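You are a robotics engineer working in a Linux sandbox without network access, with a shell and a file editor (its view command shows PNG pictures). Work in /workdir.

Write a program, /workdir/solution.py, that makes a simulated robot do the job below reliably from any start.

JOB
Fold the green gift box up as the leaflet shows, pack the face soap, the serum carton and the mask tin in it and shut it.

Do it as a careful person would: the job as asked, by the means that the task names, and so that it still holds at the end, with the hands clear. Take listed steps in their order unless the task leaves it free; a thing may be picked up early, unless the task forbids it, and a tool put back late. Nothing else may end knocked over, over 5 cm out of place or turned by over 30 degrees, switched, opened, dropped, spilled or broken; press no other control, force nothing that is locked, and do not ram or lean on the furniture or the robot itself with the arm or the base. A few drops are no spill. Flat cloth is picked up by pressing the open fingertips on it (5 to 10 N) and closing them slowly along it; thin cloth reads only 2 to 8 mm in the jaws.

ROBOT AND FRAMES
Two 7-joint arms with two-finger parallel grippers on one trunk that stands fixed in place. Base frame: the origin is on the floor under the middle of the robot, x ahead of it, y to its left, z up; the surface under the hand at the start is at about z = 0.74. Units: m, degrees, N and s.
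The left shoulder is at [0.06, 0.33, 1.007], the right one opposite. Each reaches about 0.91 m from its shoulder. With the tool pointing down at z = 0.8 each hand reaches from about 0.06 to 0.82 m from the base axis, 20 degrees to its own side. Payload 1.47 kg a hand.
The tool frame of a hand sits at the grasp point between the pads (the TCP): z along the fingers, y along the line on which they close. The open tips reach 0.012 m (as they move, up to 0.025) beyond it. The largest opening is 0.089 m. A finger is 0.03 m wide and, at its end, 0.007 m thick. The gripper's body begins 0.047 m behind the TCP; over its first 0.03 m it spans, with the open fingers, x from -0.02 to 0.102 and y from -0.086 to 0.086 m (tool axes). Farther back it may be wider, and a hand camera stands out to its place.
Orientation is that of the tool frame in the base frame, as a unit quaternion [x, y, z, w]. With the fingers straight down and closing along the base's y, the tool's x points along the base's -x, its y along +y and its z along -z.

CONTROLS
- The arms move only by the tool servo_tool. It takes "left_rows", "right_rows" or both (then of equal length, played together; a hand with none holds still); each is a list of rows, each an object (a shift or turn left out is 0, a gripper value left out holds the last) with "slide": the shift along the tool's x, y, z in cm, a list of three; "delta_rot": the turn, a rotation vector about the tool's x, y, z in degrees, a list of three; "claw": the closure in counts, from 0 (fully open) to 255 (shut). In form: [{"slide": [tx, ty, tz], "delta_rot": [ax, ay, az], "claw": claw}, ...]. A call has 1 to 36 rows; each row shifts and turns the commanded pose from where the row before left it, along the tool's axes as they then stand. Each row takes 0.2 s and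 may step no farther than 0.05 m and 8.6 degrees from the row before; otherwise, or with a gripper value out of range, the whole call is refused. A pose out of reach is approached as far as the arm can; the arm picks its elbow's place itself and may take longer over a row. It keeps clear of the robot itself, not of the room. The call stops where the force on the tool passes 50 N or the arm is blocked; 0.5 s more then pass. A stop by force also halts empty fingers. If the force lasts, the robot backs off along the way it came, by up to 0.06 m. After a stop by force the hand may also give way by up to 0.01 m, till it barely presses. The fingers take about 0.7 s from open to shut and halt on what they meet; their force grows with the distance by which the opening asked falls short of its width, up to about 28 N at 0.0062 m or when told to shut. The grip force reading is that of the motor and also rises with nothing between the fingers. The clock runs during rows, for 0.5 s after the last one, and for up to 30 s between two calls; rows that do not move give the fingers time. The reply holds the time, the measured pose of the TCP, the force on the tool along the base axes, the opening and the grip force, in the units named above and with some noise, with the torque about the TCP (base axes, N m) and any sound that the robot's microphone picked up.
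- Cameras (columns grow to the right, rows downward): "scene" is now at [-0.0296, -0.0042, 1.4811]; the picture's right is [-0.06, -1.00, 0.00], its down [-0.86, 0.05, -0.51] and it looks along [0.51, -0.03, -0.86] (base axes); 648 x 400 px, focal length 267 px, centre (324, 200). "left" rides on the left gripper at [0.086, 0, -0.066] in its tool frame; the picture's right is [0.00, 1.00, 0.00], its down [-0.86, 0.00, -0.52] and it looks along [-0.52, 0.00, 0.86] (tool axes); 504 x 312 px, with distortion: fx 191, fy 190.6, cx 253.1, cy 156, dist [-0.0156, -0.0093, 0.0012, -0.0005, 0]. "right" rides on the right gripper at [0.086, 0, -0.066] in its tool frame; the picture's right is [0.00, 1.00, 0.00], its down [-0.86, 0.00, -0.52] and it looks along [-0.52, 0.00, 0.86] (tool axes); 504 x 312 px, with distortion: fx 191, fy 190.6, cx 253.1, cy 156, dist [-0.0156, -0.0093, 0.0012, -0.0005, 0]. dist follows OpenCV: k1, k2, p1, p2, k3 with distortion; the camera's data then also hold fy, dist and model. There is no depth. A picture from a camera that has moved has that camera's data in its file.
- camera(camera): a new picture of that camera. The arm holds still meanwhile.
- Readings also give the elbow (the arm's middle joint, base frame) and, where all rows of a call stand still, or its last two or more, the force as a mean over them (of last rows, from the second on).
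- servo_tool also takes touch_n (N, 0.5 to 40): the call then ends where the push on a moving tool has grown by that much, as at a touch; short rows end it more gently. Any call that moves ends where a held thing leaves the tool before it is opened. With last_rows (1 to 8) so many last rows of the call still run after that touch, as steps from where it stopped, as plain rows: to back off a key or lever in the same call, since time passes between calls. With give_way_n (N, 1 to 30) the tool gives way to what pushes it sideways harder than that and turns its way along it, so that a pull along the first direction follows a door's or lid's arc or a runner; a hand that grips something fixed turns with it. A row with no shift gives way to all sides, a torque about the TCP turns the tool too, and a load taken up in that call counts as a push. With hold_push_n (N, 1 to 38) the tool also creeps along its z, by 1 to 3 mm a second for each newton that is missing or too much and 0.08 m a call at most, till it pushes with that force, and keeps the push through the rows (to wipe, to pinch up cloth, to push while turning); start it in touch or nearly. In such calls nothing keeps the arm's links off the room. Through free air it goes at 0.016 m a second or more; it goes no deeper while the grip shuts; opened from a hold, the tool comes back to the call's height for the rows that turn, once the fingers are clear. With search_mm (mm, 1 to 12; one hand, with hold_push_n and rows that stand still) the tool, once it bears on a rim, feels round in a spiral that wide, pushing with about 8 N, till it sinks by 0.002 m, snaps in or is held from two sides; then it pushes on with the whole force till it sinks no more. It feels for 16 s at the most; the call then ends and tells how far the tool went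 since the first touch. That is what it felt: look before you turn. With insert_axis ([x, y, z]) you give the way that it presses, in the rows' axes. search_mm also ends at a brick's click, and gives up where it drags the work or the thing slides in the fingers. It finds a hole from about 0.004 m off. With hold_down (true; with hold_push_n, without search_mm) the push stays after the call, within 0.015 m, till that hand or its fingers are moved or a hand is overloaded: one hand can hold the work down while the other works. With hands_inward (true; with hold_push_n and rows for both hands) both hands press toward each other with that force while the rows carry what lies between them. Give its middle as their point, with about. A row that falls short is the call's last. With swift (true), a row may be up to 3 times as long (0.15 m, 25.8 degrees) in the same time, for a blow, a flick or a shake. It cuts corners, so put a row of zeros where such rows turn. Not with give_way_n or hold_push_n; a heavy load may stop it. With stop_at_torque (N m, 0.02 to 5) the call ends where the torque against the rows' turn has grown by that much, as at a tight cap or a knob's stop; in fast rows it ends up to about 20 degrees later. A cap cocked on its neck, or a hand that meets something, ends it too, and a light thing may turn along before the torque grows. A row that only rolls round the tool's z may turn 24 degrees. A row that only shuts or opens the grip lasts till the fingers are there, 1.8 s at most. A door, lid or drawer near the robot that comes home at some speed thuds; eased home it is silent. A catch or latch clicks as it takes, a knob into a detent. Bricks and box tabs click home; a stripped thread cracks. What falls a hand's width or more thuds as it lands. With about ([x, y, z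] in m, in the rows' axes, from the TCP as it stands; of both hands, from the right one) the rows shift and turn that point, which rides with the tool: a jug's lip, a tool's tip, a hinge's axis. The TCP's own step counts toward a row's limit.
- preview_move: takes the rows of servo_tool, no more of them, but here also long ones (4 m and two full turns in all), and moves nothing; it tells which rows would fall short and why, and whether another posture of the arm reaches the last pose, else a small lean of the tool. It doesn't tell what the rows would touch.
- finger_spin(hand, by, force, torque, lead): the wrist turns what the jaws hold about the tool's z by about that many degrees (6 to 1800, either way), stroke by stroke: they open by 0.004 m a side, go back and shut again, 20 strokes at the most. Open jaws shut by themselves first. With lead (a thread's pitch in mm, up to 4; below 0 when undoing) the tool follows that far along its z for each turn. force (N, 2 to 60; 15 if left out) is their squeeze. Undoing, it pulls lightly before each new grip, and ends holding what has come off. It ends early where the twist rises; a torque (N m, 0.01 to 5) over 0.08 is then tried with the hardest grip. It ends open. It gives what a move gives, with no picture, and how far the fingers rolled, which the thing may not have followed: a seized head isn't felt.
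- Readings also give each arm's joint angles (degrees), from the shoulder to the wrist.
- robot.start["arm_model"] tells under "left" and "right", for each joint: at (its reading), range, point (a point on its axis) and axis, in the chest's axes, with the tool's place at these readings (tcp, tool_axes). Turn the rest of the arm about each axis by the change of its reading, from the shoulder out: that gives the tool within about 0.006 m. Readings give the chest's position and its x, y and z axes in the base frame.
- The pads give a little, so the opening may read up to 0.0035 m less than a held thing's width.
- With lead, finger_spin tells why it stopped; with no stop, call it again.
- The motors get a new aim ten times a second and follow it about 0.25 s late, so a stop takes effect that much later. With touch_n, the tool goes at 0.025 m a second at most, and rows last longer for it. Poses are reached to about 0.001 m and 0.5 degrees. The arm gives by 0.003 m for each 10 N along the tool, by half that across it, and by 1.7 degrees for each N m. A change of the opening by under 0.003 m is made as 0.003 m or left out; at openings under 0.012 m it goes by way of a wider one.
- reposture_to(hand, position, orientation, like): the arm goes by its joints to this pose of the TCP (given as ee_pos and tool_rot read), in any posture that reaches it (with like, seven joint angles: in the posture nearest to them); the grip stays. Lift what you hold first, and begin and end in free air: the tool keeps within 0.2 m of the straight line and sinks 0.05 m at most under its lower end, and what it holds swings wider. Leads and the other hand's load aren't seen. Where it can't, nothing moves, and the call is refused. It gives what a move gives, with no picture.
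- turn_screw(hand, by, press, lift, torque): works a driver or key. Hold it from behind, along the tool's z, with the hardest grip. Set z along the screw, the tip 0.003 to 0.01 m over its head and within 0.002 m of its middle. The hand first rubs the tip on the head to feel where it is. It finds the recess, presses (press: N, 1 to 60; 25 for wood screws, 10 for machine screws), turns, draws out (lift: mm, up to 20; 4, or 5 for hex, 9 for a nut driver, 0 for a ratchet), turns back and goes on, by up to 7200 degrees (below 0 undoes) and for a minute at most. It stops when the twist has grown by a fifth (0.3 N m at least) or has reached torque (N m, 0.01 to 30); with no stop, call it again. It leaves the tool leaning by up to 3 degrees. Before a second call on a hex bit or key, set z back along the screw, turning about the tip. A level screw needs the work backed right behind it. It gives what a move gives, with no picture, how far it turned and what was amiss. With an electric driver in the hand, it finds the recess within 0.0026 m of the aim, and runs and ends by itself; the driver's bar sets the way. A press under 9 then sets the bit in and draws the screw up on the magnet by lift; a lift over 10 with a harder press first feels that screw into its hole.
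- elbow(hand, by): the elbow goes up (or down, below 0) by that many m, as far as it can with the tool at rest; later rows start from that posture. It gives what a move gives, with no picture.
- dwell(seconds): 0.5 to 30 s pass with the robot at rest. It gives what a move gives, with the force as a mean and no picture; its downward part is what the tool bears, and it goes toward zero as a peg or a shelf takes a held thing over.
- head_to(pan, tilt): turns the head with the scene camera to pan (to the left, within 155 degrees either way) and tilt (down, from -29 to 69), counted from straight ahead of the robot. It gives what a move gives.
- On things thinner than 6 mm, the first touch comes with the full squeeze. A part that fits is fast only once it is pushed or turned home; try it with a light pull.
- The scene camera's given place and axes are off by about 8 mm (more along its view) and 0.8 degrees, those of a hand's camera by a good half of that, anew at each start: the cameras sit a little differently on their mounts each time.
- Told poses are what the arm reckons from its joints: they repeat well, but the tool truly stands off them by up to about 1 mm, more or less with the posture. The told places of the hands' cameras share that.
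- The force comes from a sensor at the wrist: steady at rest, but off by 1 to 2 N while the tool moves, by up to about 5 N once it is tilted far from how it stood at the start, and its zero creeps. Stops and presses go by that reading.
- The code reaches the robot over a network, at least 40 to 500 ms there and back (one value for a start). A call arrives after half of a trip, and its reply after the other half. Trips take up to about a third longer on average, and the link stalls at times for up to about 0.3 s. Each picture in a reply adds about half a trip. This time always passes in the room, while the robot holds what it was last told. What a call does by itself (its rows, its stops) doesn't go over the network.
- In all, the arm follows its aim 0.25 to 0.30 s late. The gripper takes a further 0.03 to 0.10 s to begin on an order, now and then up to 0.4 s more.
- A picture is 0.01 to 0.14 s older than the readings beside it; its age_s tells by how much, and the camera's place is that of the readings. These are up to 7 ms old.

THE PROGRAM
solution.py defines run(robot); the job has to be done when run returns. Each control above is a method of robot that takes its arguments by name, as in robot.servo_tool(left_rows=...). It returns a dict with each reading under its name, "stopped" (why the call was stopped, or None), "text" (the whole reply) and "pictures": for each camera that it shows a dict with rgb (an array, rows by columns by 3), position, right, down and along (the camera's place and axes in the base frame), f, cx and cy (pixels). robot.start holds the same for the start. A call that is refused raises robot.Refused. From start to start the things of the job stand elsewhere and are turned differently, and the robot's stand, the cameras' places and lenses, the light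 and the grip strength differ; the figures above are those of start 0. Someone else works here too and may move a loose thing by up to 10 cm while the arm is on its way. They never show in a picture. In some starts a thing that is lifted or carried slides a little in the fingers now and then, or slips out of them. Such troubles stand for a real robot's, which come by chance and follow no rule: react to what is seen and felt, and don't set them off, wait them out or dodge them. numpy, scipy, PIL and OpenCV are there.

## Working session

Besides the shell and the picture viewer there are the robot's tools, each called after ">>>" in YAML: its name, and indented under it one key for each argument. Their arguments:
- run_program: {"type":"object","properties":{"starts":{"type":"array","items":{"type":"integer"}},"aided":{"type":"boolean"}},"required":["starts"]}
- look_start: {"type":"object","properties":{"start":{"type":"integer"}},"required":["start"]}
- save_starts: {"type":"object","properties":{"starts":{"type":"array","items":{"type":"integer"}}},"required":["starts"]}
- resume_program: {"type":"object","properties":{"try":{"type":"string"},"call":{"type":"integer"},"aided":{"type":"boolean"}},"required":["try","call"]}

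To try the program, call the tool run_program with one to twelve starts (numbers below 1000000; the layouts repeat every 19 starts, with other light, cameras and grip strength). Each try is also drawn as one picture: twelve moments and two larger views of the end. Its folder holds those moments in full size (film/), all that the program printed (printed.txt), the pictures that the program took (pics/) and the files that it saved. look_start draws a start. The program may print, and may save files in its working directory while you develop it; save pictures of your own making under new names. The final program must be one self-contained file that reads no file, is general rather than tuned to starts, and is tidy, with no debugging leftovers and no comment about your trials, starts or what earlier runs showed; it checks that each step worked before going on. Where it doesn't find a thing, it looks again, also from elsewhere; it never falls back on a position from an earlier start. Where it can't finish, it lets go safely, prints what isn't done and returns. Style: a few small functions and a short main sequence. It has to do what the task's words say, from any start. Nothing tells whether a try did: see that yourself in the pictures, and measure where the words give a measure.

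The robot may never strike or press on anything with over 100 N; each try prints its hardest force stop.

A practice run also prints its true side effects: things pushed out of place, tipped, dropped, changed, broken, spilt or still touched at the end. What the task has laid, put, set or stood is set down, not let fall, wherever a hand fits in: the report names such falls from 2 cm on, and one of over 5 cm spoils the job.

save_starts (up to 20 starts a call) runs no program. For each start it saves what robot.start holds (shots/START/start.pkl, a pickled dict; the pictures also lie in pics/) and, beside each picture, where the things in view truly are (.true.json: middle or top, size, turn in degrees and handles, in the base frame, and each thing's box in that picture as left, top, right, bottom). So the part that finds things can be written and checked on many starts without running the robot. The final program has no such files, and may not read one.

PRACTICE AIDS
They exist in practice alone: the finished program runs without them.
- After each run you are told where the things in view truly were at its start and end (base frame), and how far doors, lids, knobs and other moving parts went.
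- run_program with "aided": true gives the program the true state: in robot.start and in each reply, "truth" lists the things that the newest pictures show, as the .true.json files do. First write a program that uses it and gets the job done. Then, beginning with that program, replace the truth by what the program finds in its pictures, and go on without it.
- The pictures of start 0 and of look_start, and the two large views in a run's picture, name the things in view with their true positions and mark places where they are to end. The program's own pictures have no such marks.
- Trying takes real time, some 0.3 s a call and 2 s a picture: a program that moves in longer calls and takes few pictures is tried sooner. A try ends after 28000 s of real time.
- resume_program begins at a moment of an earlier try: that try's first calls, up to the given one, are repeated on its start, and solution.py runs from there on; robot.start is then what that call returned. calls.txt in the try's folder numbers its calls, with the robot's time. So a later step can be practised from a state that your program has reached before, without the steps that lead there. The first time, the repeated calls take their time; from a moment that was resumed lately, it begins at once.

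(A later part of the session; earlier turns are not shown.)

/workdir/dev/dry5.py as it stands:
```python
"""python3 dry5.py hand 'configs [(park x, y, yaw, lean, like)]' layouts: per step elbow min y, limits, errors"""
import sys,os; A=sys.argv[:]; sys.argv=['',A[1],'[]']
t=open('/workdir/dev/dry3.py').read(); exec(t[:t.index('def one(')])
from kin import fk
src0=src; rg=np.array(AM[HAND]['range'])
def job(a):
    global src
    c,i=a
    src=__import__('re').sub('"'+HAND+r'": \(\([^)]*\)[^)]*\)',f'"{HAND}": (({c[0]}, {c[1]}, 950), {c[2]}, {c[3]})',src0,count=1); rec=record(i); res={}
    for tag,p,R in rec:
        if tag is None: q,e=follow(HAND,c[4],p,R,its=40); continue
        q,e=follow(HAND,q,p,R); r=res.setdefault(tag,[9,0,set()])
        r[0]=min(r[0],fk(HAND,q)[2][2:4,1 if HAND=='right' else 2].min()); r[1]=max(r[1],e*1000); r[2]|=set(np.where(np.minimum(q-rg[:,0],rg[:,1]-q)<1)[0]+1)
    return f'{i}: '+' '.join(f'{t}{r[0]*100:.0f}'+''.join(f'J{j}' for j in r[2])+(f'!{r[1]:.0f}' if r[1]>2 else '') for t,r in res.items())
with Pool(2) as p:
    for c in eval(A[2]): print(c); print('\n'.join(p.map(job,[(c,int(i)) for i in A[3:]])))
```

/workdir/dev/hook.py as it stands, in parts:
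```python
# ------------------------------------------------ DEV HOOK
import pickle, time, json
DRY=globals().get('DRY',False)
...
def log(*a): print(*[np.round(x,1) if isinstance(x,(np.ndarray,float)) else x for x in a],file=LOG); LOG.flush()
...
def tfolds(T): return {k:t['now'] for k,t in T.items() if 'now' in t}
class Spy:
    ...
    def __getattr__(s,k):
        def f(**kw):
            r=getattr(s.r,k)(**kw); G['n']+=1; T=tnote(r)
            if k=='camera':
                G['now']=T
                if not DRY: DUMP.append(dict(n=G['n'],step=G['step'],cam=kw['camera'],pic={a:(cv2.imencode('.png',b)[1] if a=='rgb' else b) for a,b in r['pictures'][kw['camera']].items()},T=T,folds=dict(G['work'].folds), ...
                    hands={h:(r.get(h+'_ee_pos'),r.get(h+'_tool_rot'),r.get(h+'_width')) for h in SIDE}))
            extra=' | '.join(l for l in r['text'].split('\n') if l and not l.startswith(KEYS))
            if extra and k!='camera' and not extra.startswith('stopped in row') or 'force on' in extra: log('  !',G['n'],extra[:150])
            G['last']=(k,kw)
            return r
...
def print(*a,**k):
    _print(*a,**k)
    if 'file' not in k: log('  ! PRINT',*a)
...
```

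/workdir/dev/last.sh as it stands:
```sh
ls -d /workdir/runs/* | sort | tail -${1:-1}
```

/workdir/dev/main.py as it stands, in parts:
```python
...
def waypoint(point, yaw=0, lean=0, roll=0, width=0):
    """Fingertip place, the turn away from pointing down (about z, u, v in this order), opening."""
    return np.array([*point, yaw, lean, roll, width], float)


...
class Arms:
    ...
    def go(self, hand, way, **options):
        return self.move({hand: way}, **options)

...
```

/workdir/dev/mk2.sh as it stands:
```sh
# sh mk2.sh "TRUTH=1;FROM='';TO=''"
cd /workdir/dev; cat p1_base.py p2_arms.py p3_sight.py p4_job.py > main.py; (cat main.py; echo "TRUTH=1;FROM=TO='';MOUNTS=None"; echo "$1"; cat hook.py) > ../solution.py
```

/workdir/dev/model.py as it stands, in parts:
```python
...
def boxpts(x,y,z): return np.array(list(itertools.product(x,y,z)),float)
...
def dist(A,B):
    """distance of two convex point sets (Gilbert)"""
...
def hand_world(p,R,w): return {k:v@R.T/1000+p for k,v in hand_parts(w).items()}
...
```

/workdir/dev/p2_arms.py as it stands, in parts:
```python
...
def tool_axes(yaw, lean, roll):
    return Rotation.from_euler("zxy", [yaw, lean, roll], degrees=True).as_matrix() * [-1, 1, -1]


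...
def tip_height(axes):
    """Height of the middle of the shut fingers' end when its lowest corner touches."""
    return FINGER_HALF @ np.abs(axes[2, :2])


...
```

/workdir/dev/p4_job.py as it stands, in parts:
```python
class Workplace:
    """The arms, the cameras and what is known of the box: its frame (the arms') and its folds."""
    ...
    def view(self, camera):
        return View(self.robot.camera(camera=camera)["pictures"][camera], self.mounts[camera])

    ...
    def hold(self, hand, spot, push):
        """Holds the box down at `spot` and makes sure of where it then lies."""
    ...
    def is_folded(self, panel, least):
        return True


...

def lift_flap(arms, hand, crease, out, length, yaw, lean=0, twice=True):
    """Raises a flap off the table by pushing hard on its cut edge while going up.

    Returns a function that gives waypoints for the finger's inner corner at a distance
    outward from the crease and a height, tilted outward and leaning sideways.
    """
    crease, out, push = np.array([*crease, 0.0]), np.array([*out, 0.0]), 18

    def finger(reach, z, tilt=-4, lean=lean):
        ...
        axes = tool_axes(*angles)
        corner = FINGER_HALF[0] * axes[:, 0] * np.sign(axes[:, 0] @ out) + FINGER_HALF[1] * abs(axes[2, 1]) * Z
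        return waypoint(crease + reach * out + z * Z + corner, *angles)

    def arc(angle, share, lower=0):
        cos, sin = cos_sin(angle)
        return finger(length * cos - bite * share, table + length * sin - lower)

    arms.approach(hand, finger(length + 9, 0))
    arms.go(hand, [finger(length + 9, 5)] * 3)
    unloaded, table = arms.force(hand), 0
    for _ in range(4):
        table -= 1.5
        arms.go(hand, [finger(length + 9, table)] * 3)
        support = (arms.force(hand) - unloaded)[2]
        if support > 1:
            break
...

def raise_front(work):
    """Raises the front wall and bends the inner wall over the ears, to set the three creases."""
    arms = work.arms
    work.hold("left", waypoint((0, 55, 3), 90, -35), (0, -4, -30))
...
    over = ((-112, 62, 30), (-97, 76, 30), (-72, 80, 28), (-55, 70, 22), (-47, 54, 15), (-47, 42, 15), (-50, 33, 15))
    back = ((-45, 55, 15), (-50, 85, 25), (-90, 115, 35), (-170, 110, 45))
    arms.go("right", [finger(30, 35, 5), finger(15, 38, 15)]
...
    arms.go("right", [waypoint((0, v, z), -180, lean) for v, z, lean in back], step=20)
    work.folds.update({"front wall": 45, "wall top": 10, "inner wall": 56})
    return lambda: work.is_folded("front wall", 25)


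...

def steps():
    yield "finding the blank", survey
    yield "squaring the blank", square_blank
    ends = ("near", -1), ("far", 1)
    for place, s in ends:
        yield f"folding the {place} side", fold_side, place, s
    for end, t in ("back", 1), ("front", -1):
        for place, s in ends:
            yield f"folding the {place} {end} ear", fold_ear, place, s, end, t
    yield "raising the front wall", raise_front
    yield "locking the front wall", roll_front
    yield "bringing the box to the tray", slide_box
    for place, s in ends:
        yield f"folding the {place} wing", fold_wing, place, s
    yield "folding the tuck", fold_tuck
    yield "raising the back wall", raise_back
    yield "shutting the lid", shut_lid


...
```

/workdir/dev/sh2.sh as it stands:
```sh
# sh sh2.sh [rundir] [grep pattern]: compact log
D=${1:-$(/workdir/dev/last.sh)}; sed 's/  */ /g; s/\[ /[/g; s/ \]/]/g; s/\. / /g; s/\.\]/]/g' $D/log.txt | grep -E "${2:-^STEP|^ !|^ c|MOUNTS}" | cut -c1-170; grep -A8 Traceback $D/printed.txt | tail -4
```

```bash
cd /workdir
sh dev/sh2.sh "" "^ m" | awk '$2>=155 && $2<=190' | sed 's/ q .*//'; grep -n "" runs/049_start0/calls.txt | sed -n '146,150p;165,169p' | cut -c1-100; ls runs/049_start0/pics | tail -12
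```

```text
 m 155 L [-0.5 56.5 11.2] e [4.4 1.3 9.6] F [-2 4.2 29.2] w 0.0
 m 157 R [-0.7 -219.8 100.1] e [-0.7 -0.3 0.1] F [0.3 0.8 0.2] w 0.0
 m 158 R [-0.4 -219.8 6.1] e [-0.4 -0.3 0.1] F [0.3 0.3 0.2] w 0.0
 m 159 R [0.3 -218.9 1.6] e [0.3 0.4 2.1] F [-0.4 -0.6 4.2] w 0.0
 m 160 R [0.3 -209.3 1.8] e [0.5 -11 1.7] F [-3.6 -20 14] w 0.0
 m 161 R [-0.3 -199.8 32.5] e [-0.1 -6.8 -1.1] F [-0.8 -12.5 4] w 0.0
 m 162 R [1.1 -46.5 38.1] e [0.9 3.4 5] F [-0.1 1.1 5.1] w 0.0
 m 163 R [-0.1 -169.5 110.5] e [-0.2 0.4 0.5] F [0.6 0.6 -1.4] w 0.0
 m 164 L [7.4 341.9 220.9] e [0.5 -0.4 0.2] F [-0.1 0.3 0.2] w 0.0
 m 164 R [121.3 -379.9 211] e [-0.1 0.6 0.3] F [0.3 0.4 -0.2] w 0.0
 m 165 L [7.3 342 220.9] e [0.4 -0.2 0.2] F [0 0.1 0.1] w 0.0
 m 166 R [121.4 -380.9 211.1] e [-0 -0.4 0.4] F [0.4 0.4 -0.1] w 0.0
 m 168 L [-0.8 54.6 99.8] e [-0.8 -0.4 -0.2] F [-0.1 0.4 -0.1] w 0.0
 m 170 L [-0.5 54.9 100] e [-0.6 -0.1 0] F [0 0.2 -0.2] w 0.0
 m 171 L [0.2 55.8 16.8] e [0.2 0.8 -0.1] F [-0.2 0.1 0] w 0.0
 m 172 L [0.3 57 11] e [0.3 -1.7 8] F [-5 -0.8 26] w 0.0
 m 173 L [0.2 56.9 11] e [3.3 0.2 8.8] F [-0.6 0.1 25.4] w 0.0
 m 174 L [0.3 56.9 10.9] e [3.6 1.5 10] F [-1.5 3.9 29.2] w 0.0
 m 176 R [44.5 -166.2 99.8] e [-0.6 -0.2 -0.3] F [0.7 0.6 -1.2] w 50.3
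 m 177 R [45.6 -151.3 47.1] e [0.5 -0.3 0.2] F [0.9 0.8 -1.7] w 50.3
 m 178 R [46.4 -72.3 36.9] e [1.4 -2.4 2.3] F [0.4 -3.9 2.6] w 51.2
 m 179 R [45.9 -80.2 21.6] e [0.8 2.1 5.6] F [-0.2 -2 7.9] w 21.6
 m 180 L [-52.7 -85.7 68.3] e [-0.8 -0.7 0.3] F [-0.3 -0.2 -0.2] w 0.0
 m 181 R [46 -79.9 21] e [0.8 2.3 5] F [-1.4 -0.2 7.5] w 20.4
 m 182 L [-52.2 -85.8 54.9] e [-0.2 -0.4 7.6] F [-0.5 8.6 32.6] w 0.0
 m 183 R [46.1 -80.2 21.7] e [1 2.1 5.7] F [-0.8 0.5 6.2] w 20.4
 m 184 R [46.1 -80.4 21] e [1 1.9 5] F [-0.3 -0.4 7] w 20.4
 m 185 L [-52 -86.6 54.9] e [-0.1 -1.1 9.6] F [-1.5 11.1 39.4] w 0.0
 m 186 R [46.3 -80.8 21.8] e [1.2 1.4 5.8] F [-0.1 -1.1 6.9] w 20.4
 m 187 R [46.3 -80.9 21.1] e [1.2 1.4 5.1] F [0.4 -2 6.7] w 20.4
 m 188 L [-52.2 -87.2 56.1] e [0 0 0] F [0.6 5 10.3] w 0.0
 m 189 L [7.1 337.3 224.1] e [1 -2.4 3.5] F [-0.3 0.2 -0.2] w 0.0
 m 189 R [122.3 -382.8 210.9] e [0.5 0.3 0.2] F [0.3 0.5 -0.9] w 17.2
 m 190 L [6 339.4 220.5] e [-0.2 -0.1 -0.2] F [0 0.3 -0.3] w 0.0
146:146 314.0 s reposture_to
147:147 315.0 s reposture_to
148:148 315.2 s camera
149:149 320.9 s servo_tool
150:150 321.0 s camera
165:165 355.9 s reposture_to
166:166 356.8 s reposture_to
167:167 357.0 s camera
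168:168 362.7 s servo_tool
169:169 362.9 s camera
194_scene.json
194_scene.png
200_scene.json
200_scene.png
220_scene.json
220_scene.png
227_scene.json
227_scene.png
228_left.json
228_left.png
229_right.json
229_right.png
```

```bash
cd /workdir; grep -l "inner\|iw" runs/0[23]*/log.txt | tr '\n' ' '; echo; sed 's/  */ /g' runs/034_start0/log.txt | cut -c1-200 | head -70
```

```text
runs/020_start0/log.txt runs/021_start0/log.txt runs/023_start0/log.txt runs/025_start0/log.txt runs/026_start0/log.txt runs/027_start0/log.txt runs/028_start0/log.txt runs/030_start0/log.txt runs/031_start0/log.txt runs/032_start0/log.txt runs/033_start0/log.txt runs/034_start0/log.txt runs/035_start0/log.txt runs/036_start0/log.txt runs/037_start0/log.txt runs/038_start0/log.txt runs/039_start0/log.txt 
1 CAM scene ([0.405, 0.169, 0.741], 0.0, 0) rbe=88 lbe=90 iw=56 wt=10 rs=88 ls=87 fw=45 lfe=89 rfe=88
2 L [-4.3 53.8 25.6] e [ -3.9 -2.8 -10.1] F [-0.2 0. -0.7] w 0.0 
 RESYNC left [ -3.9 -2.8 -10.1]
3 L [-4.1 53.9 36.4] e [0.2 0.1 0.8] F [-0.1 -0.4 -0.5] w 0.0 
4 CAM scene ([0.404, 0.168, 0.741], 0.0, 0) lbe=90 rbe=88 iw=56 wt=10 ls=87 rs=88 fw=45 lfe=89 rfe=88
5 L [ 0.2 55.5 17.4] e [0.2 0.4 0.5] F [-0.2 -0.1 -0.5] w 0.0 
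6 L [ 0.3 56.6 10.9] e [ 0.3 -1.2 5.7] F [-3.5 -0.6 15.5] w 0.0 
7 L [ 0.2 56.7 10.8] e [ 2.3 -1.5 7.3] F [-1.6 -1.9 20.4] w 0.0 
8 R [ -36.1 -151.4 47.4] e [-1. -0.4 0.5] F [ 0.2 0.7 -1.2] w 50.3 
9 R [-35.9 -69.7 36.4] e [-0.8 0.2 1.7] F [0.2 0.1 1.1] w 50.3 
10 CAM right ([0.404, 0.168, 0.741], 0.0, 0) wt=16 lfe=90 iw=86 fw=90 rbe=88 lbe=90 rfe=90 ls=87 rs=88
11 R [-36.4 -77.8 21.3] e [-1.3 1.4 3.2] F [-1.7 1.9 4. ] w 20.1 
12 CAM right ([0.404, 0.168, 0.741], 0.0, 0) lfe=90 wt=30 iw=129 fw=90 rbe=88 lbe=90 ls=88 rfe=90 rs=88
13 R [-36.5 -81.8 18.2] e [-1.4 1.3 2.9] F [-1.7 3.3 3.4] w 12.1 
14 CAM right ([0.404, 0.168, 0.741], 0.0, 0) lfe=90 iw=125 wt=52 fw=91 rbe=88 lbe=90 ls=89 rfe=90 rs=89
15 L [ 44.1 -81.6 68.6] e [-0.8 -0.5 0.5] F [-0.4 -0.2 -0.8] w 0.0 
16 R [-36.6 -82.1 16.7] e [-1.4 0.6 0.7] F [-0.3 -0.1 0.4] w 13.6 
17 CAM right ([0.404, 0.167, 0.742], 0.0, 0) lfe=90 iw=123 wt=49 fw=90 rfe=90 ls=89 rs=89 rbe=88 lbe=90
18 L [ 44.7 -81.4 57. ] e [-0.2 -0.2 9.8] F [-5.6 4.8 21.9] w 0.0 
19 CAM right ([0.404, 0.167, 0.743], 0.0, 1) lfe=90 iw=111 wt=64 fw=90 rfe=90 rs=89 ls=89 rbe=88 lbe=90 bw=-1
20 R [-36.2 -83.5 16.2] e [-1. -1. 0.8] F [-0.5 -4.1 0.9] w 9.2 
21 CAM right ([0.405, 0.168, 0.742], 0.0, 0) lfe=90 iw=110 wt=70 fw=90 rfe=90 rs=89 ls=89 rbe=88 lbe=90
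22 L [ 45.2 -80.5 56.3] e [ 0.4 0.6 11.1] F [-6.5 8.3 24.8] w 0.0 
23 R [-36. -82.6 16.8] e [-0.8 -0.2 0.8] F [ 0.8 -1.6 -0.4] w 13.6 
 23 heard: click, click
24 CAM right ([0.406, 0.167, 0.744], -1.0, 2) lfe=90 wt=81 iw=98 fw=90 rfe=90 rs=89 ls=89 rbe=88 lbe=90 bw=-2
25 L [ 45.7 -82. 55.2] e [ 0.8 -0.8 12. ] F [-5.1 5.1 26. ] w 0.0 
26 R [-36. -83.7 16.8] e [-0.8 -1.4 1.4] F [ 0.9 -3.1 0.2] w 9.5 
27 CAM right ([0.406, 0.167, 0.742], -1.0, 1) lfe=90 wt=82 iw=99 fw=90 rfe=90 rs=89 ls=89 rbe=88 lbe=90 bw=-1
28 L [ 46.1 -81. 54.8] e [ 1.2 0.2 13.6] F [-7.1 7.3 31.8] w 0.0 
29 L [ 44.9 -81.1 101.2] e [-0.1 -0.1 1.2] F [-0.1 -0.1 -0.3] w 0.0 
30 CAM right ([0.405, 0.17, 0.742], 0.0, 0) lfe=90 wt=82 iw=99 fw=90 rfe=90 ls=89 rs=89 lbe=90 rbe=88
31 R [-36.1 -83.9 100.7] e [-1. -0.8 0.7] F [ 0. 0.2 -0.3] w 30.4 
32 CAM scene ([0.405, 0.169, 0.742], 0.0, 0) wt=80 rfe=90 lfe=90 iw=99 fw=90 rs=89 ls=89 rbe=88 lbe=90
```

```bash
cd /workdir; for r in 028 029 030 031 032 033; do echo "== $r"; sed 's/  */ /g' runs/${r}_start0/log.txt | grep -E "engaged|lifted|iw|inner" | cut -c1-170 | tail -9; done
```

```text
== 028
 engaged [57. -0.5] d -2.5 c 10.1 z -1.9
 lifted [49.4 29.7] [ 0.7 -13.1 3.1]
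30 CAM right ([0.415, 0.196, 0.741], -3.0, 0) lbe=90 fw=1 rbe=87 ls=92 wt=32 iw=18 rs=90 lfe=-6 rfe=-16
32 CAM scene ([0.415, 0.196, 0.741], -3.0, 0) lbe=90 rbe=87 ls=92 iw=18 rs=90 wt=32 fw=1 lfe=-6 rfe=-16
35 CAM right ([0.418, 0.257, 0.742], -3.0, 0) iw=24 wt=48 fw=4 ls=92 lfe=-6 rs=90 rfe=-16 lbe=89 rbe=87
37 CAM right ([0.418, 0.259, 0.741], -3.0, 0) iw=19 wt=34 fw=2 ls=92 lfe=-6 rs=90 rfe=-16 lbe=89 rbe=87
39 CAM right ([0.419, 0.26, 0.741], -3.0, 0) iw=22 wt=39 fw=4 ls=92 lfe=-6 rs=90 rfe=-16 lbe=89 rbe=87
41 CAM right ([0.419, 0.255, 0.741], -3.0, 0) iw=32 wt=54 fw=3 ls=92 lfe=-6 rs=90 rfe=-16 lbe=89 rbe=87
43 CAM scene ([0.419, 0.255, 0.741], -3.0, 0) ls=92 iw=18 rs=90 lbe=89 wt=32 lfe=-6 rbe=87 rfe=-16
== 029
== 030
 engaged [57. -0.1] d -2.7 c 9.9 z -2.6
 lifted [48.5 30.2] [ -0.7 -12.6 3.5]
30 CAM right ([0.405, 0.169, 0.741], 0.0, 0) iw=109 wt=24 fw=86 rbe=88 lbe=90 lfe=89 rfe=89 ls=87 rs=88
32 CAM scene ([0.405, 0.169, 0.741], 0.0, 0) rbe=88 lbe=90 iw=56 wt=10 rs=88 ls=87 fw=45 lfe=89 rfe=88
35 CAM right ([0.405, 0.168, 0.741], 0.0, 0) iw=56 wt=10 fw=89 rbe=88 lbe=90 rfe=90 lfe=90 rs=88 ls=87
37 CAM right ([0.405, 0.168, 0.741], 0.0, 0) wt=15 iw=81 fw=90 rbe=88 lbe=90 rfe=90 lfe=90 rs=88 ls=87
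40 CAM right ([0.404, 0.17, 0.741], 0.0, 0) wt=18 iw=112 fw=89 rbe=88 lbe=90 rfe=90 lfe=90 rs=88 ls=87
42 CAM right ([0.404, 0.169, 0.741], 0.0, 0) wt=39 iw=128 fw=90 rbe=88 lbe=90 rfe=90 lfe=90 rs=88 ls=88
44 CAM scene ([0.404, 0.169, 0.741], 0.0, 0) iw=71 rbe=88 lbe=90 wt=18 fw=52 rfe=88 lfe=89 rs=89 ls=89
== 031
4 CAM right ([0.405, 0.169, 0.742], 0.0, 0) iw=130 fw=90 wt=24 lfe=90 rbe=88 lbe=90 rfe=90 rs=88 ls=88
6 CAM right ([0.405, 0.169, 0.741], 0.0, 0) iw=124 fw=91 wt=53 lfe=90 rfe=90 rbe=88 lbe=90 rs=89 ls=89
7 CAM right ([0.406, 0.169, 0.741], 0.0, 0) iw=121 fw=90 wt=59 lfe=90 rfe=90 rbe=88 lbe=90 rs=89 ls=89
9 CAM right ([0.406, 0.169, 0.741], 0.0, 0) iw=120 fw=90 wt=59 lfe=90 rfe=90 rbe=88 lbe=90 rs=89 ls=89
11 CAM right ([0.406, 0.169, 0.741], 0.0, 0) iw=120 fw=90 wt=59 lfe=90 rfe=90 rbe=88 lbe=90 rs=89 ls=89
13 CAM right ([0.406, 0.17, 0.741], 0.0, 0) iw=120 fw=90 wt=60 lfe=90 rfe=90 rbe=88 lbe=90 rs=89 ls=89
14 CAM right ([0.406, 0.17, 0.741], 0.0, 0) iw=120 fw=90 wt=60 lfe=90 rfe=90 rbe=88 lbe=90 rs=89 ls=89
16 CAM right ([0.406, 0.169, 0.741], 0.0, 0) iw=116 fw=90 wt=51 lfe=90 rbe=88 lbe=90 rfe=90 rs=89 ls=89
18 CAM scene ([0.406, 0.167, 0.741], 0.0, 0) lbe=90 iw=74 rbe=87 wt=34 fw=52 lfe=89 rfe=88 ls=89 rs=89
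== 032
17 CAM right ([0.369, 0.168, 0.742], 0.0, 0) iw=117 fw=90 wt=59 lfe=90 rs=89 ls=89 lbe=90 rbe=87
19 CAM right ([0.369, 0.168, 0.742], 0.0, 0) iw=117 fw=90 wt=59 lfe=90 rs=89 ls=89 lbe=90 rbe=87 bw=-1
21 CAM right ([0.37, 0.168, 0.743], 0.0, 1) iw=116 fw=90 wt=60 lfe=90 rs=89 ls=89 lbe=90 rbe=87 bw=-1
23 CAM right ([0.37, 0.169, 0.742], 0.0, 1) iw=107 fw=90 wt=70 lfe=90 rs=89 ls=89 rbe=87 lbe=90 bw=-1
25 CAM right ([0.37, 0.169, 0.743], 0.0, 1) iw=107 fw=90 wt=70 lfe=90 rs=89 ls=89 rbe=87 lbe=90 bw=-1
27 CAM right ([0.371, 0.169, 0.743], 0.0, 1) iw=107 fw=90 wt=70 lfe=90 rs=89 ls=89 rbe=87 lbe=90 bw=-1
28 CAM right ([0.371, 0.169, 0.743], -1.0, 1) iw=107 fw=90 wt=70 lfe=90 rs=89 ls=89 rbe=87 lbe=90 bw=-1
30 CAM right ([0.37, 0.169, 0.741], 0.0, 0) iw=110 wt=66 fw=90 lfe=90 ls=89 rs=89 lbe=90 rbe=87
32 CAM scene ([0.344, 0.154, 0.794], -2.0, 12) wt=48 iw=95 fw=86 lfe=89 rs=90 ls=89 rbe=87 lbe=90 bw=2 lid=2
== 033
13 CAM right ([0.402, 0.169, 0.744], -1.0, 1) iw=115 fw=77 wt=7 lfe=96 bw=2 rbe=88 lbe=90 rfe=96 ls=92 rs=92
15 CAM right ([0.4, 0.165, 0.743], -1.0, 1) iw=115 fw=77 wt=8 lfe=96 bw=1 rbe=88 lbe=90 rfe=96 ls=92 rs=92
18 CAM right ([0.398, 0.158, 0.742], 0.0, 0) iw=115 fw=79 wt=8 lfe=96 rfe=96 ls=92 rs=92 lbe=90 rbe=88
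20 CAM right ([0.398, 0.158, 0.742], 0.0, 0) iw=115 fw=79 wt=8 lfe=96 rfe=96 rs=92 ls=92 lbe=90 rbe=88 bw=-1
22 CAM right ([0.398, 0.157, 0.742], 0.0, 0) iw=115 fw=79 wt=8 lfe=96 rfe=96 rs=92 ls=92 lbe=90 rbe=88 bw=-1
25 CAM right ([0.398, 0.157, 0.742], 0.0, 1) iw=116 fw=79 wt=8 lfe=95 rfe=95 rs=92 ls=92 lbe=90 rbe=88 bw=-1
28 CAM right ([0.398, 0.157, 0.742], 0.0, 1) iw=116 fw=79 wt=8 lfe=95 rfe=95 rs=92 ls=92 lbe=90 rbe=88 bw=-1
31 CAM right ([0.396, 0.158, 0.742], 1.0, 1) iw=118 fw=80 wt=6 lfe=93 rfe=93 ls=92 rs=92 lbe=90 rbe=88 bw=1
33 CAM scene ([0.374, 0.148, 0.8], -1.0, 24) iw=119 wt=4 fw=79 lfe=89 rfe=89 rs=92 ls=92 lbe=90 rbe=87 bw=9
```

```bash
cd /workdir
cat dev/model.py | head -50
```

```text
import numpy as np, itertools
from kin import fk, ik, AM
def tiplen(w): return np.interp(w,[0,0.0071,0.0196,0.0444,0.067,0.0887],[0.0245,0.025,0.0254,0.0236,0.0193,0.0123])
def boxpts(x,y,z): return np.array(list(itertools.product(x,y,z)),float)
def hand_parts(w):
    """convex parts (point sets, mm, tool frame)"""
    t=tiplen(w)*1000; h=w*500; P={}
    for s in (-1,1):
        P['fing%d'%s]=np.vstack([boxpts((-15.5,15.5),(s*h,s*(h+5)),(t,t-42)),boxpts((-14,14),(s*h,s*(h+28)),(t-50,))])
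        ky=np.interp(w,[0,0.0444,0.0887],[56,72,86]); kz=np.interp(w,[0,0.0444,0.0887],[-45,-58,-78])
        P['link%d'%s]=np.vstack([boxpts((-17,17),(s*h,s*(h+24)),(t-48,t-62)),boxpts((-8,8),(s*ky,),(kz+6,kz-8)),boxpts((-17,17),(s*15,),(-65,))])
    P['body']=np.vstack([boxpts((-26,26),(-52,52),(-58,)),boxpts((-38,38),(-42,42),(-150,))])
    P['cam']=boxpts((68,104),(-16,16),(-55,-95))
    P['stalk']=np.vstack([boxpts((35,),(-6,6),(-115,-130)),boxpts((80,),(-6,6),(-70,-85))])
    P['back']=boxpts((-30,-62),(-17,17),(-88,-135))
    a=np.linspace(0,6.283,10,endpoint=False)
    P['neck']=np.array([(45*np.cos(i),45*np.sin(i),z) for i in a for z in(-150,-275)])
    return P
def arm_caps(h,q):
    p,R,P,A=fk(h,q)
    top=P[6]-R[:,2]*0.097
    mid=P[3]+(P[4]-P[3])*0.3
    return {'wrist':(P[5],top,0.048),'fore':(P[3],P[5],0.052),'elbow':(P[3]-A[3]*0.04,P[3]+A[3]*0.04,0.06),'upper':(P[1],P[2],0.065),'col':(P[0]-[0,0,0.27],P[0],0.07)}
def dist(A,B):
    """distance of two convex point sets (Gilbert)"""
    d=A.mean(0)-B.mean(0); lo=0
    for _ in range(60):
        s=A[np.argmin(A@d)]-B[np.argmax(B@d)]; n=np.linalg.norm(d)
        if n<1e-5: return 0.
        lo=max(lo,s@d/n)
        if n-lo<5e-4: break
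        e=s-d; t=np.clip(-d@e/(e@e+1e-18),0,1); d=d+t*e
    return lo
def hand_world(p,R,w): return {k:v@R.T/1000+p for k,v in hand_parts(w).items()}
if __name__=='__main__':
    from ortho import *; from scipy.spatial.transform import Rotation as Rot
    import glob
    fs=sorted(glob.glob('/workdir/runs/004_start0/pics/*left.png'))[1:]
    qs=[([124,-20,-78,117,-21,69,-125],0,0),([106,-7,-65,117,-7,65,-46],0,-90),([106,-7,-65,117,-7,65,-46],.0449,-90),([106,-7,-65,117,-7,65,-46],.0887,-90),([96,-5,-56,118,-4,65,42],0,-180),([96,-5,-56,118,-4,65,42],0,-180)]
    out=[]
    for f,(q,w,yaw) in zip(fs,qs):
        c=load(f); im=cv2.resize(c['rgb'],None,fx=2,fy=2,interpolation=cv2.INTER_CUBIC)
        R=Rot.from_euler('z',yaw,degrees=True).as_matrix()@np.diag([-1,1,-1.])
        for k,v in hand_world(np.array([.42,-.05,.98]),R,w).items():
            px=project(c,v); px=px[px[:,0]>-1000]
            if len(px)>2: cv2.polylines(im,[cv2.convexHull((px*2+.5).astype(np.int32))],True,(255,0,0),1)
        for k,(a,b,r) in arm_caps('right',q).items():
            g=np.random.randn(300,3); g*=r/np.linalg.norm(g,axis=1)[:,None]
            px=project(c,np.vstack([a+g,b+g])); px=px[np.abs(px[:,0])<1500]
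            if len(px)>2: cv2.polylines(im,[cv2.convexHull((px*2+.5).astype(np.int32))],True,(0,0,255),1)
```

```bash
cd /workdir/dev; python3 - <<'E'
s=open('p4_job.py').read()
def rep(a,b,n=1):
    global s
    assert s.count(a)>=1,a
    s=s.replace(a,b)
rep("def lift_flap(arms, hand, crease, out, length, yaw, lean=0, twice=True):","def lift_flap(arms, hand, crease, out, length, yaw, lean=0, twice=True, gap=9):")
rep("finger(length + 9, ","finger(length + gap, ")
old=s[s.index('def raise_front(work):'):s.index('    over = ((-112')]
rep(old,'''def crease_inner_wall(work):
    """Breaks the inner wall's crease with the wall top held flat, so that it takes the later bend."""
    work.hold("left", waypoint((0, -146.5, 3), 0, -33), (0, -4, -30))
    finger = lift_flap(work.arms, "right", (0, -144.4), (0, -1), 50.6, -270)
    work.view("right")
    work.arms.go("right", [finger(62, 40, 4), finger(75, 60, 4)], step=15)
    work.folds["inner wall"] = 20
    return lambda: work.is_folded("inner wall", 10)


def raise_front(work):
    """Raises the front wall and bends the inner wall over the ears, to set the creases."""
    arms = work.arms
    work.hold("left", waypoint((0, 55, 3), 90, -35), (0, -4, -30))
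    finger = lift_flap(arms, "right", (0, -138), (0, -1), 57, -90, twice=False)
    work.view("right")
    arms.go("right", [finger(30, 35, 5), finger(15, 38, 15)], step=15)
    work.view("right")
''')
rep('''    arms.go("right", [finger(30, 35, 5), finger(15, 38, 15)]
            + [waypoint((0, v, z), -180, lean) for v, z, lean in over], step=15)''','''    for v, z, lean in over:
        arms.go("right", [waypoint((0, v, z), -180, lean)], step=15)
        work.view("right")''')
rep('''    yield "raising the front wall"''','''    yield "creasing the inner wall", crease_inner_wall
    yield "raising the front wall"''')
open('p4_job.py','w').write(s)
s=open('hook.py').read()
s=s.replace("                G['now']=T\n","                G['now']=T\n                if kw['camera']!='scene' and sys._getframe(2).f_code.co_name not in ('survey','locate','<listcomp>'): log('  v',G['n'],{k:round(v) for k,v in tfolds(T).items() if any(w in k for w in WATCH)})\n").replace("import pickle, time, json","import pickle, time, json, sys\nWATCH=globals().get('WATCH',('wall',))")
s=s.replace("def steps():\n    w=G['work']","_view=Workplace.view\nif DRY: Workplace.view=lambda s,c:None\ndef steps():\n    w=G['work']")
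open('hook.py','w').write(s)
E
sh mk2.sh; ONLY=creasing python3 dry2.py 0 2 17;  python3 dry5.py right "[(530,-230,-90,0,[-21,8,34,115,-5,62,-75])]" 0 14 | tr ' ' '\n' | grep ciw; python3 dry5.py left "[(400,490,10,-15,[-108,62,112,125,-41,85,-150])]" 0 2 17| tr ' ' '\n' | grep ciw
```

```text
0 ciw:Lbody-Rback 0@9,10,11; ciw:Llink-Rback 15@10; ciw:Llink-Rbody 9@10,11,12; ciw:Llink-Rlink 7@11,12,13; ciw:Llink-Rfing 11@13
2 
17 
ciw-34
ciw-34
ciw111
ciw109
ciw110
```

```bash
cd /workdir/dev; sed -i 's/waypoint((0, -146.5, 3), 0, -33), (0, -4, -30)/waypoint((-8, -146.5, 3), 0, -42, 12), (0, -4, -30)/; s/(0, -144.4), (0, -1), 50.6, -270)/(0, -144.4), (0, -1), 50.6, -270)/' p4_job.py; sh mk2.sh; ONLY=creasing python3 dry2.py 0 2 17; python3 dry5.py left "[(400,490,10,-15,[-108,62,112,125,-41,85,-150])]" 0 2 17| tr ' ' '\n' | grep ciw; python3 - <<'E'
exec(open('p1_base.py').read()+open('p2_arms.py').read())
A=tool_axes(0,-42,12); print(np.round(A,2)); 
for sx in (-1,1):
  for sy in (-1,1): print(np.round(A@[15.5*sx,5*sy,0],1))
from model import *
tip=np.array([-8,-146.5,3+tip_height(A)]); H=hand_world((tip-24.5*A[:,2])/1000,A,0)
for n,B in {'ear':boxpts((35.7,96),(-85,-81.5),(0,51)),'ear2':boxpts((-35.7,-96),(-85,-81.5),(0,51)),'side':boxpts((-98,-95),(-84,84),(0,53)),'floor':boxpts((-98,98),(-86,86),(0,3))}.items():
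    print(n,{k:round(dist(v,B/1000)*1000) for k,v in H.items() if dist(v,B/1000)<.02})
E
M='{"scene": [9.14, 0.34, -6.67, -0.56, -0.62, -0.11], "left": [3.09, -0.76, 8.25, -0.41, -0.4, 0.45], "right": [-0.07, 0.65, -7.14, 0.65, -0.28, 0.32]}'; echo "MOUNTS=$M" > m0.txt; sh mk2.sh "TRUTH=0;FROM='creasing';TO='locking';$(cat m0.txt)"
```

```text
0 ciw:llink1-table 7@5,15; ciw:Llink-Rback 13@10; ciw:Lbody-Rback 8@10,11,12
2 ciw:llink1-table 7@5,15
17 ciw:llink1-table 7@5,15
ciw110
ciw104
ciw110
[[-0.98 -0.14 -0.15]
 [-0.    0.74 -0.67]
 [ 0.21 -0.65 -0.73]]
[15.9 -3.7  0. ]
[14.5  3.7 -6.5]
[-14.5  -3.7   6.5]
[-15.9   3.7  -0. ]
ear {'link1': 17, 'body': 8}
ear2 {'fing1': 19, 'link1': 17, 'body': 16, 'cam': 20}
side {}
floor {'link1': 13}
```

>>> resume_program:
  try: "runs/049_start0"
  call: 148
  aided: true

```text
start 0: the program ran to its end; ended at 414 s after 59 calls; force stops 0; side effects: none; picture: runs/050_start0/film.png
truly, at the start (base frame, m): green gift box middle [0.404, 0.169, 0.741], turned 0.0 degrees; face soap middle [0.313, -0.203, 0.754], turned -78.0 degrees; green gift box inside top [0.404, 0.171, 0.743], turned 0.0 degrees; serum carton middle [0.398, -0.194, 0.755], turned -89.0 degrees; mask tin middle [0.482, -0.184, 0.754], turned -84.0 degrees; gift box leaflet middle [0.73, 0.128, 0.873], turned -95.0 degrees; green gift box right side middle [0.526, 0.168, 0.741], turned to 0.0 degrees (shut 90.0, open 0.0); green gift box right back ear middle [0.527, 0.28, 0.741], turned to 0.0 degrees (shut 90.0, open 0.0); green gift box right front ear middle [0.525, 0.056, 0.741], turned to -0.0 degrees (shut 90.0, open 0.0); green gift box back wall middle [0.405, 0.281, 0.741], turned to -0.0 degrees (shut 90.0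, open 0.0); white goods tray middle [0.398, -0.194, 0.745], turned -84.0 degrees; green gift box right lid wing middle [0.518, 0.391, 0.741], turned to 0.0 degrees (shut 90.0, open 0.0); green gift box front wall middle [0.403, 0.057, 0.741], turned to -0.0 degrees (shut 90.0, open 0.0); green gift box lid middle [0.406, 0.388, 0.741], turned to 0.0 degrees (shut 90.0, open 0.0); green gift box wall top middle [0.403, 0.028, 0.741], turned to -0.0 degrees (shut 90.0, open 0.0); towel middle [0.622, -0.438, 0.761], its own corners [[0.533, -0.406, 0.743], [0.656, -0.481, 0.743], [0.767, -0.458, 0.743], [0.54, -0.37, 0.743]], 26% lying open
truly, at the end (base frame, m): green gift box middle [0.4, 0.147, 0.741], turned 1.0 degrees; face soap middle [0.313, -0.203, 0.754], turned -78.0 degrees; green gift box inside top [0.4, 0.149, 0.743], turned 1.0 degrees; serum carton middle [0.398, -0.194, 0.755], turned -89.0 degrees; mask tin middle [0.482, -0.184, 0.754], turned -84.0 degrees; green gift box lid flap middle [0.393, 0.469, 0.742], turned to 0.1 degrees (shut 90.0, open 0.0); white goods tray middle [0.398, -0.194, 0.745], turned -84.0 degrees; green gift box lid middle [0.396, 0.366, 0.742], turned to -0.3 degrees (shut 90.0, open 0.0); green gift box right lid wing middle [0.507, 0.372, 0.742], turned to 0.1 degrees (shut 90.0, open 0.0); green gift box left lid wing middle [0.284, 0.367, 0.742], turned to 0.1 degrees (shut 90.0, open 0.0); towel middle [0.622, -0.438, 0.761], its own corners [[0.533, -0.406, 0.743], [0.656, -0.481, 0.743], [0.767, -0.458, 0.743], [0.54, -0.37, 0.743]], 26% lying open; green gift box inner wall middle [0.403, 0.038, 0.811], turned to 29.2 degrees (shut 90.0, open 0.0); green gift box back wall middle [0.398, 0.259, 0.742], turned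 to 0.2 degrees (shut 90.0, open 0.0); green gift box wall top middle [0.403, 0.028, 0.785], turned to 34.1 degrees (shut 90.0, open 0.0); green gift box right back ear middle [0.467, 0.232, 0.768], turned to 88.2 degrees (shut 90.0, open 0.0); green gift box left back ear middle [0.33, 0.229, 0.768], turned to 88.8 degrees (shut 90.0, open 0.0)
truly, parts that move: green gift box right side turns from 90 (shut) to 0 (open) degrees: 0 at the start, 0 to 159.3 on the way, 88.4 at the end; green gift box right back ear turns from 90 (shut) to 0 (open) degrees: 0 at the start, -69.4 to 158.1 on the way, 88.2 at the end; green gift box right front ear turns from 90 (shut) to 0 (open) degrees: -0 at the start, -73.2 to 160 on the way, 89.6 at the end; green gift box back wall turns from 90 (shut) to 0 (open) degrees: -0 at the start, -0 to 0.3 on the way, 0.2 at the end; green gift box right lid wing turns from 90 (shut) to 0 (open) degrees: 0 at the start, 0 to 0.1 on the way, 0.1 at the end; green gift box front wall turns from 90 (shut) to 0 (open) degrees: -0 at the start, -0.3 to 90.5 on the way, 50.7 at the end; green gift box lid turns from 90 (shut) to 0 (open) degrees: 0 at the start, -0.3 to 0 on the way, -0.3 at the end; green gift box wall top turns from 90 (shut) to 0 (open) degrees: -0 at the start, -0.2 to 70.4 on the way, 34.1 at the end
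```

```bash
cd /workdir; sh dev/sh2.sh "" "^STEP|^ !|^ m .* R |^ v|^ c" | sed 's/ q .*//'
```

```text
 c 2 true [400 147 1.1] err [-2 0.1 -0.3] {'far back ear': 88, 'near back ear': 89}
STEP creasing the inner wall 2
 c 4 true [400 147 1.1] err [-1.6 0.1 -0.3] {'near front ear': 89, 'far front ear': 90, 'near side': 88, 'far side': 87}
 c 11 true [400 147 1.1] err [-1.8 0 -0.4] 
 m 12 R [-2.5 -221.1 100.2] e [-2.5 -1.6 0.2] F [0.3 0.4 0.1] w 0.0
 m 13 R [-2.4 -220.1 6.3] e [-2.4 -0.6 0.2] F [0.4 0.4 0.2] w 0.0
 m 14 R [-1.9 -220.3 1] e [-1.9 -0.9 1.4] F [0.1 1.5 1.6] w 0.0
 m 15 R [-2.2 -208.9 1] e [-2.1 -10.6 1.7] F [-2.2 -18 10.7] w 0.0
 m 16 R [-2.1 -201.5 27.7] e [-1.9 -9.1 -0.6] F [0 -13.5 3.7] w 0.0
 m 17 R [-2.4 -213.4 3.4] e [-2.3 -1.5 0.8] F [0.2 0.5 0.1] w 0.0
 m 18 R [-2.3 -196 29.1] e [-2.2 -6.1 -0.5] F [-0.8 -8.1 2] w 0.0
 v 19 {'wall top': 3, 'front wall': 0, 'inner wall': 41, 'back wall': 0}
 ! 19 taken
 m 20 R [-2.2 -233.9 58.8] e [-2.2 -0.5 -0.2] F [0.3 0.5 -0.2] w 0.0
 m 21 R [125.8 -379.2 209.9] e [-0.9 -0.4 -0.1] F [0.6 0.4 -0.1] w 0.0
 m 23 R [127.2 -379.3 210] e [0.5 -0.5 0] F [0.4 0.3 0] w 0.0
 c 24 true [400 147 1.1] err [-2.5 -0.4 -0.5] {'inner wall': 16}
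STEP raising the front wall 24
 c 26 true [400 147 1.1] err [-2.5 -0.5 -0.6] 
 c 32 true [400 146 1.1] err [-2.1 0.1 -0.6] 
 m 33 R [0.2 -219.3 100.1] e [0.2 0 0.1] F [0.1 0.4 0.2] w 0.0
 m 34 R [0.1 -219.6 6.7] e [0.1 -0.3 0.6] F [0.3 0.6 -0.1] w 0.0
 m 35 R [0.1 -219.8 0.8] e [0.1 -0.5 1.2] F [0.3 -0 2.4] w 0.0
 m 36 R [0.9 -206.7 1.1] e [0.9 -8.7 1.5] F [-2.4 -16.3 9.8] w 0.0
 m 37 R [0.4 -192.1 33.4] e [0.4 -0.7 0.3] F [0.3 -1.3 -0.7] w 0.0
 v 38 {'inner wall': 32, 'back wall': 0, 'wall top': 8, 'front wall': 9}
 ! 38 taken
 m 39 R [1.1 -165.3 35.3] e [1.1 -1.1 1.2] F [0.7 -2.7 0] w 0.0
 v 40 {'inner wall': 45, 'back wall': 0, 'wall top': 14, 'front wall': 14}
 ! 40 taken
 m 41 R [0.6 -112.1 63.3] e [0.6 -0.2 1.3] F [-0.2 -1.8 -0.6] w 0.0
 v 42 {'inner wall': 27, 'wall top': 5, 'back wall': 0, 'front wall': 68}
 ! 42 taken
 m 43 R [0.4 -97.1 76.9] e [0.4 -0.2 0.9] F [0.9 -1.4 -1.3] w 0.0
 v 44 {'inner wall': 27, 'wall top': 4, 'back wall': 0, 'front wall': 77}
 ! 44 taken
 m 45 R [0.1 -72.6 81.1] e [0.1 -0.6 1.1] F [0.7 -1.2 -0.6] w 0.0
 v 46 {'inner wall': 30, 'wall top': 6, 'back wall': 0, 'front wall': 90}
 ! 46 taken
 m 47 R [0.9 -55.4 73] e [0.8 -0.3 3] F [0.1 -2.2 2.7] w 0.0
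 v 48 {'inner wall': 48, 'wall top': 17, 'back wall': 0, 'front wall': 90}
 ! 48 taken
 m 49 R [1.1 -46 58.3] e [1 0.9 4.2] F [-0.2 -1.9 3.9] w 0.0
 v 50 {'inner wall': 55, 'wall top': 38, 'back wall': 0, 'front wall': 90}
 ! 50 taken
 m 51 R [1.1 -45.6 46.7] e [0.9 1.2 4.6] F [0.7 -0.3 3.9] w 0.0
 v 52 {'inner wall': 56, 'wall top': 55, 'back wall': 0, 'front wall': 90}
 ! 52 taken
 m 53 R [1.2 -46.6 39] e [1 3.2 5.9] F [0.2 1.6 5.3] w 0.0
 v 54 {'inner wall': 56, 'wall top': 70, 'front wall': 90, 'back wall': 0}
 ! 54 taken
 m 55 R [0.3 -169.1 111.6] e [0.1 0.8 1.6] F [0.8 0.4 -1.4] w 0.0
 m 56 R [128.1 -377 210.4] e [-0.4 0.4 0.4] F [0.3 0.7 -0.4] w 0.0
 m 58 R [128.1 -377 210.4] e [-0.4 0.4 0.4] F [0.3 0.7 -0.3] w 0.0
 c 59 true [400 147 1.1] err [-10.2 3.4 -2.2] {'inner wall': 29, 'wall top': 34}
```

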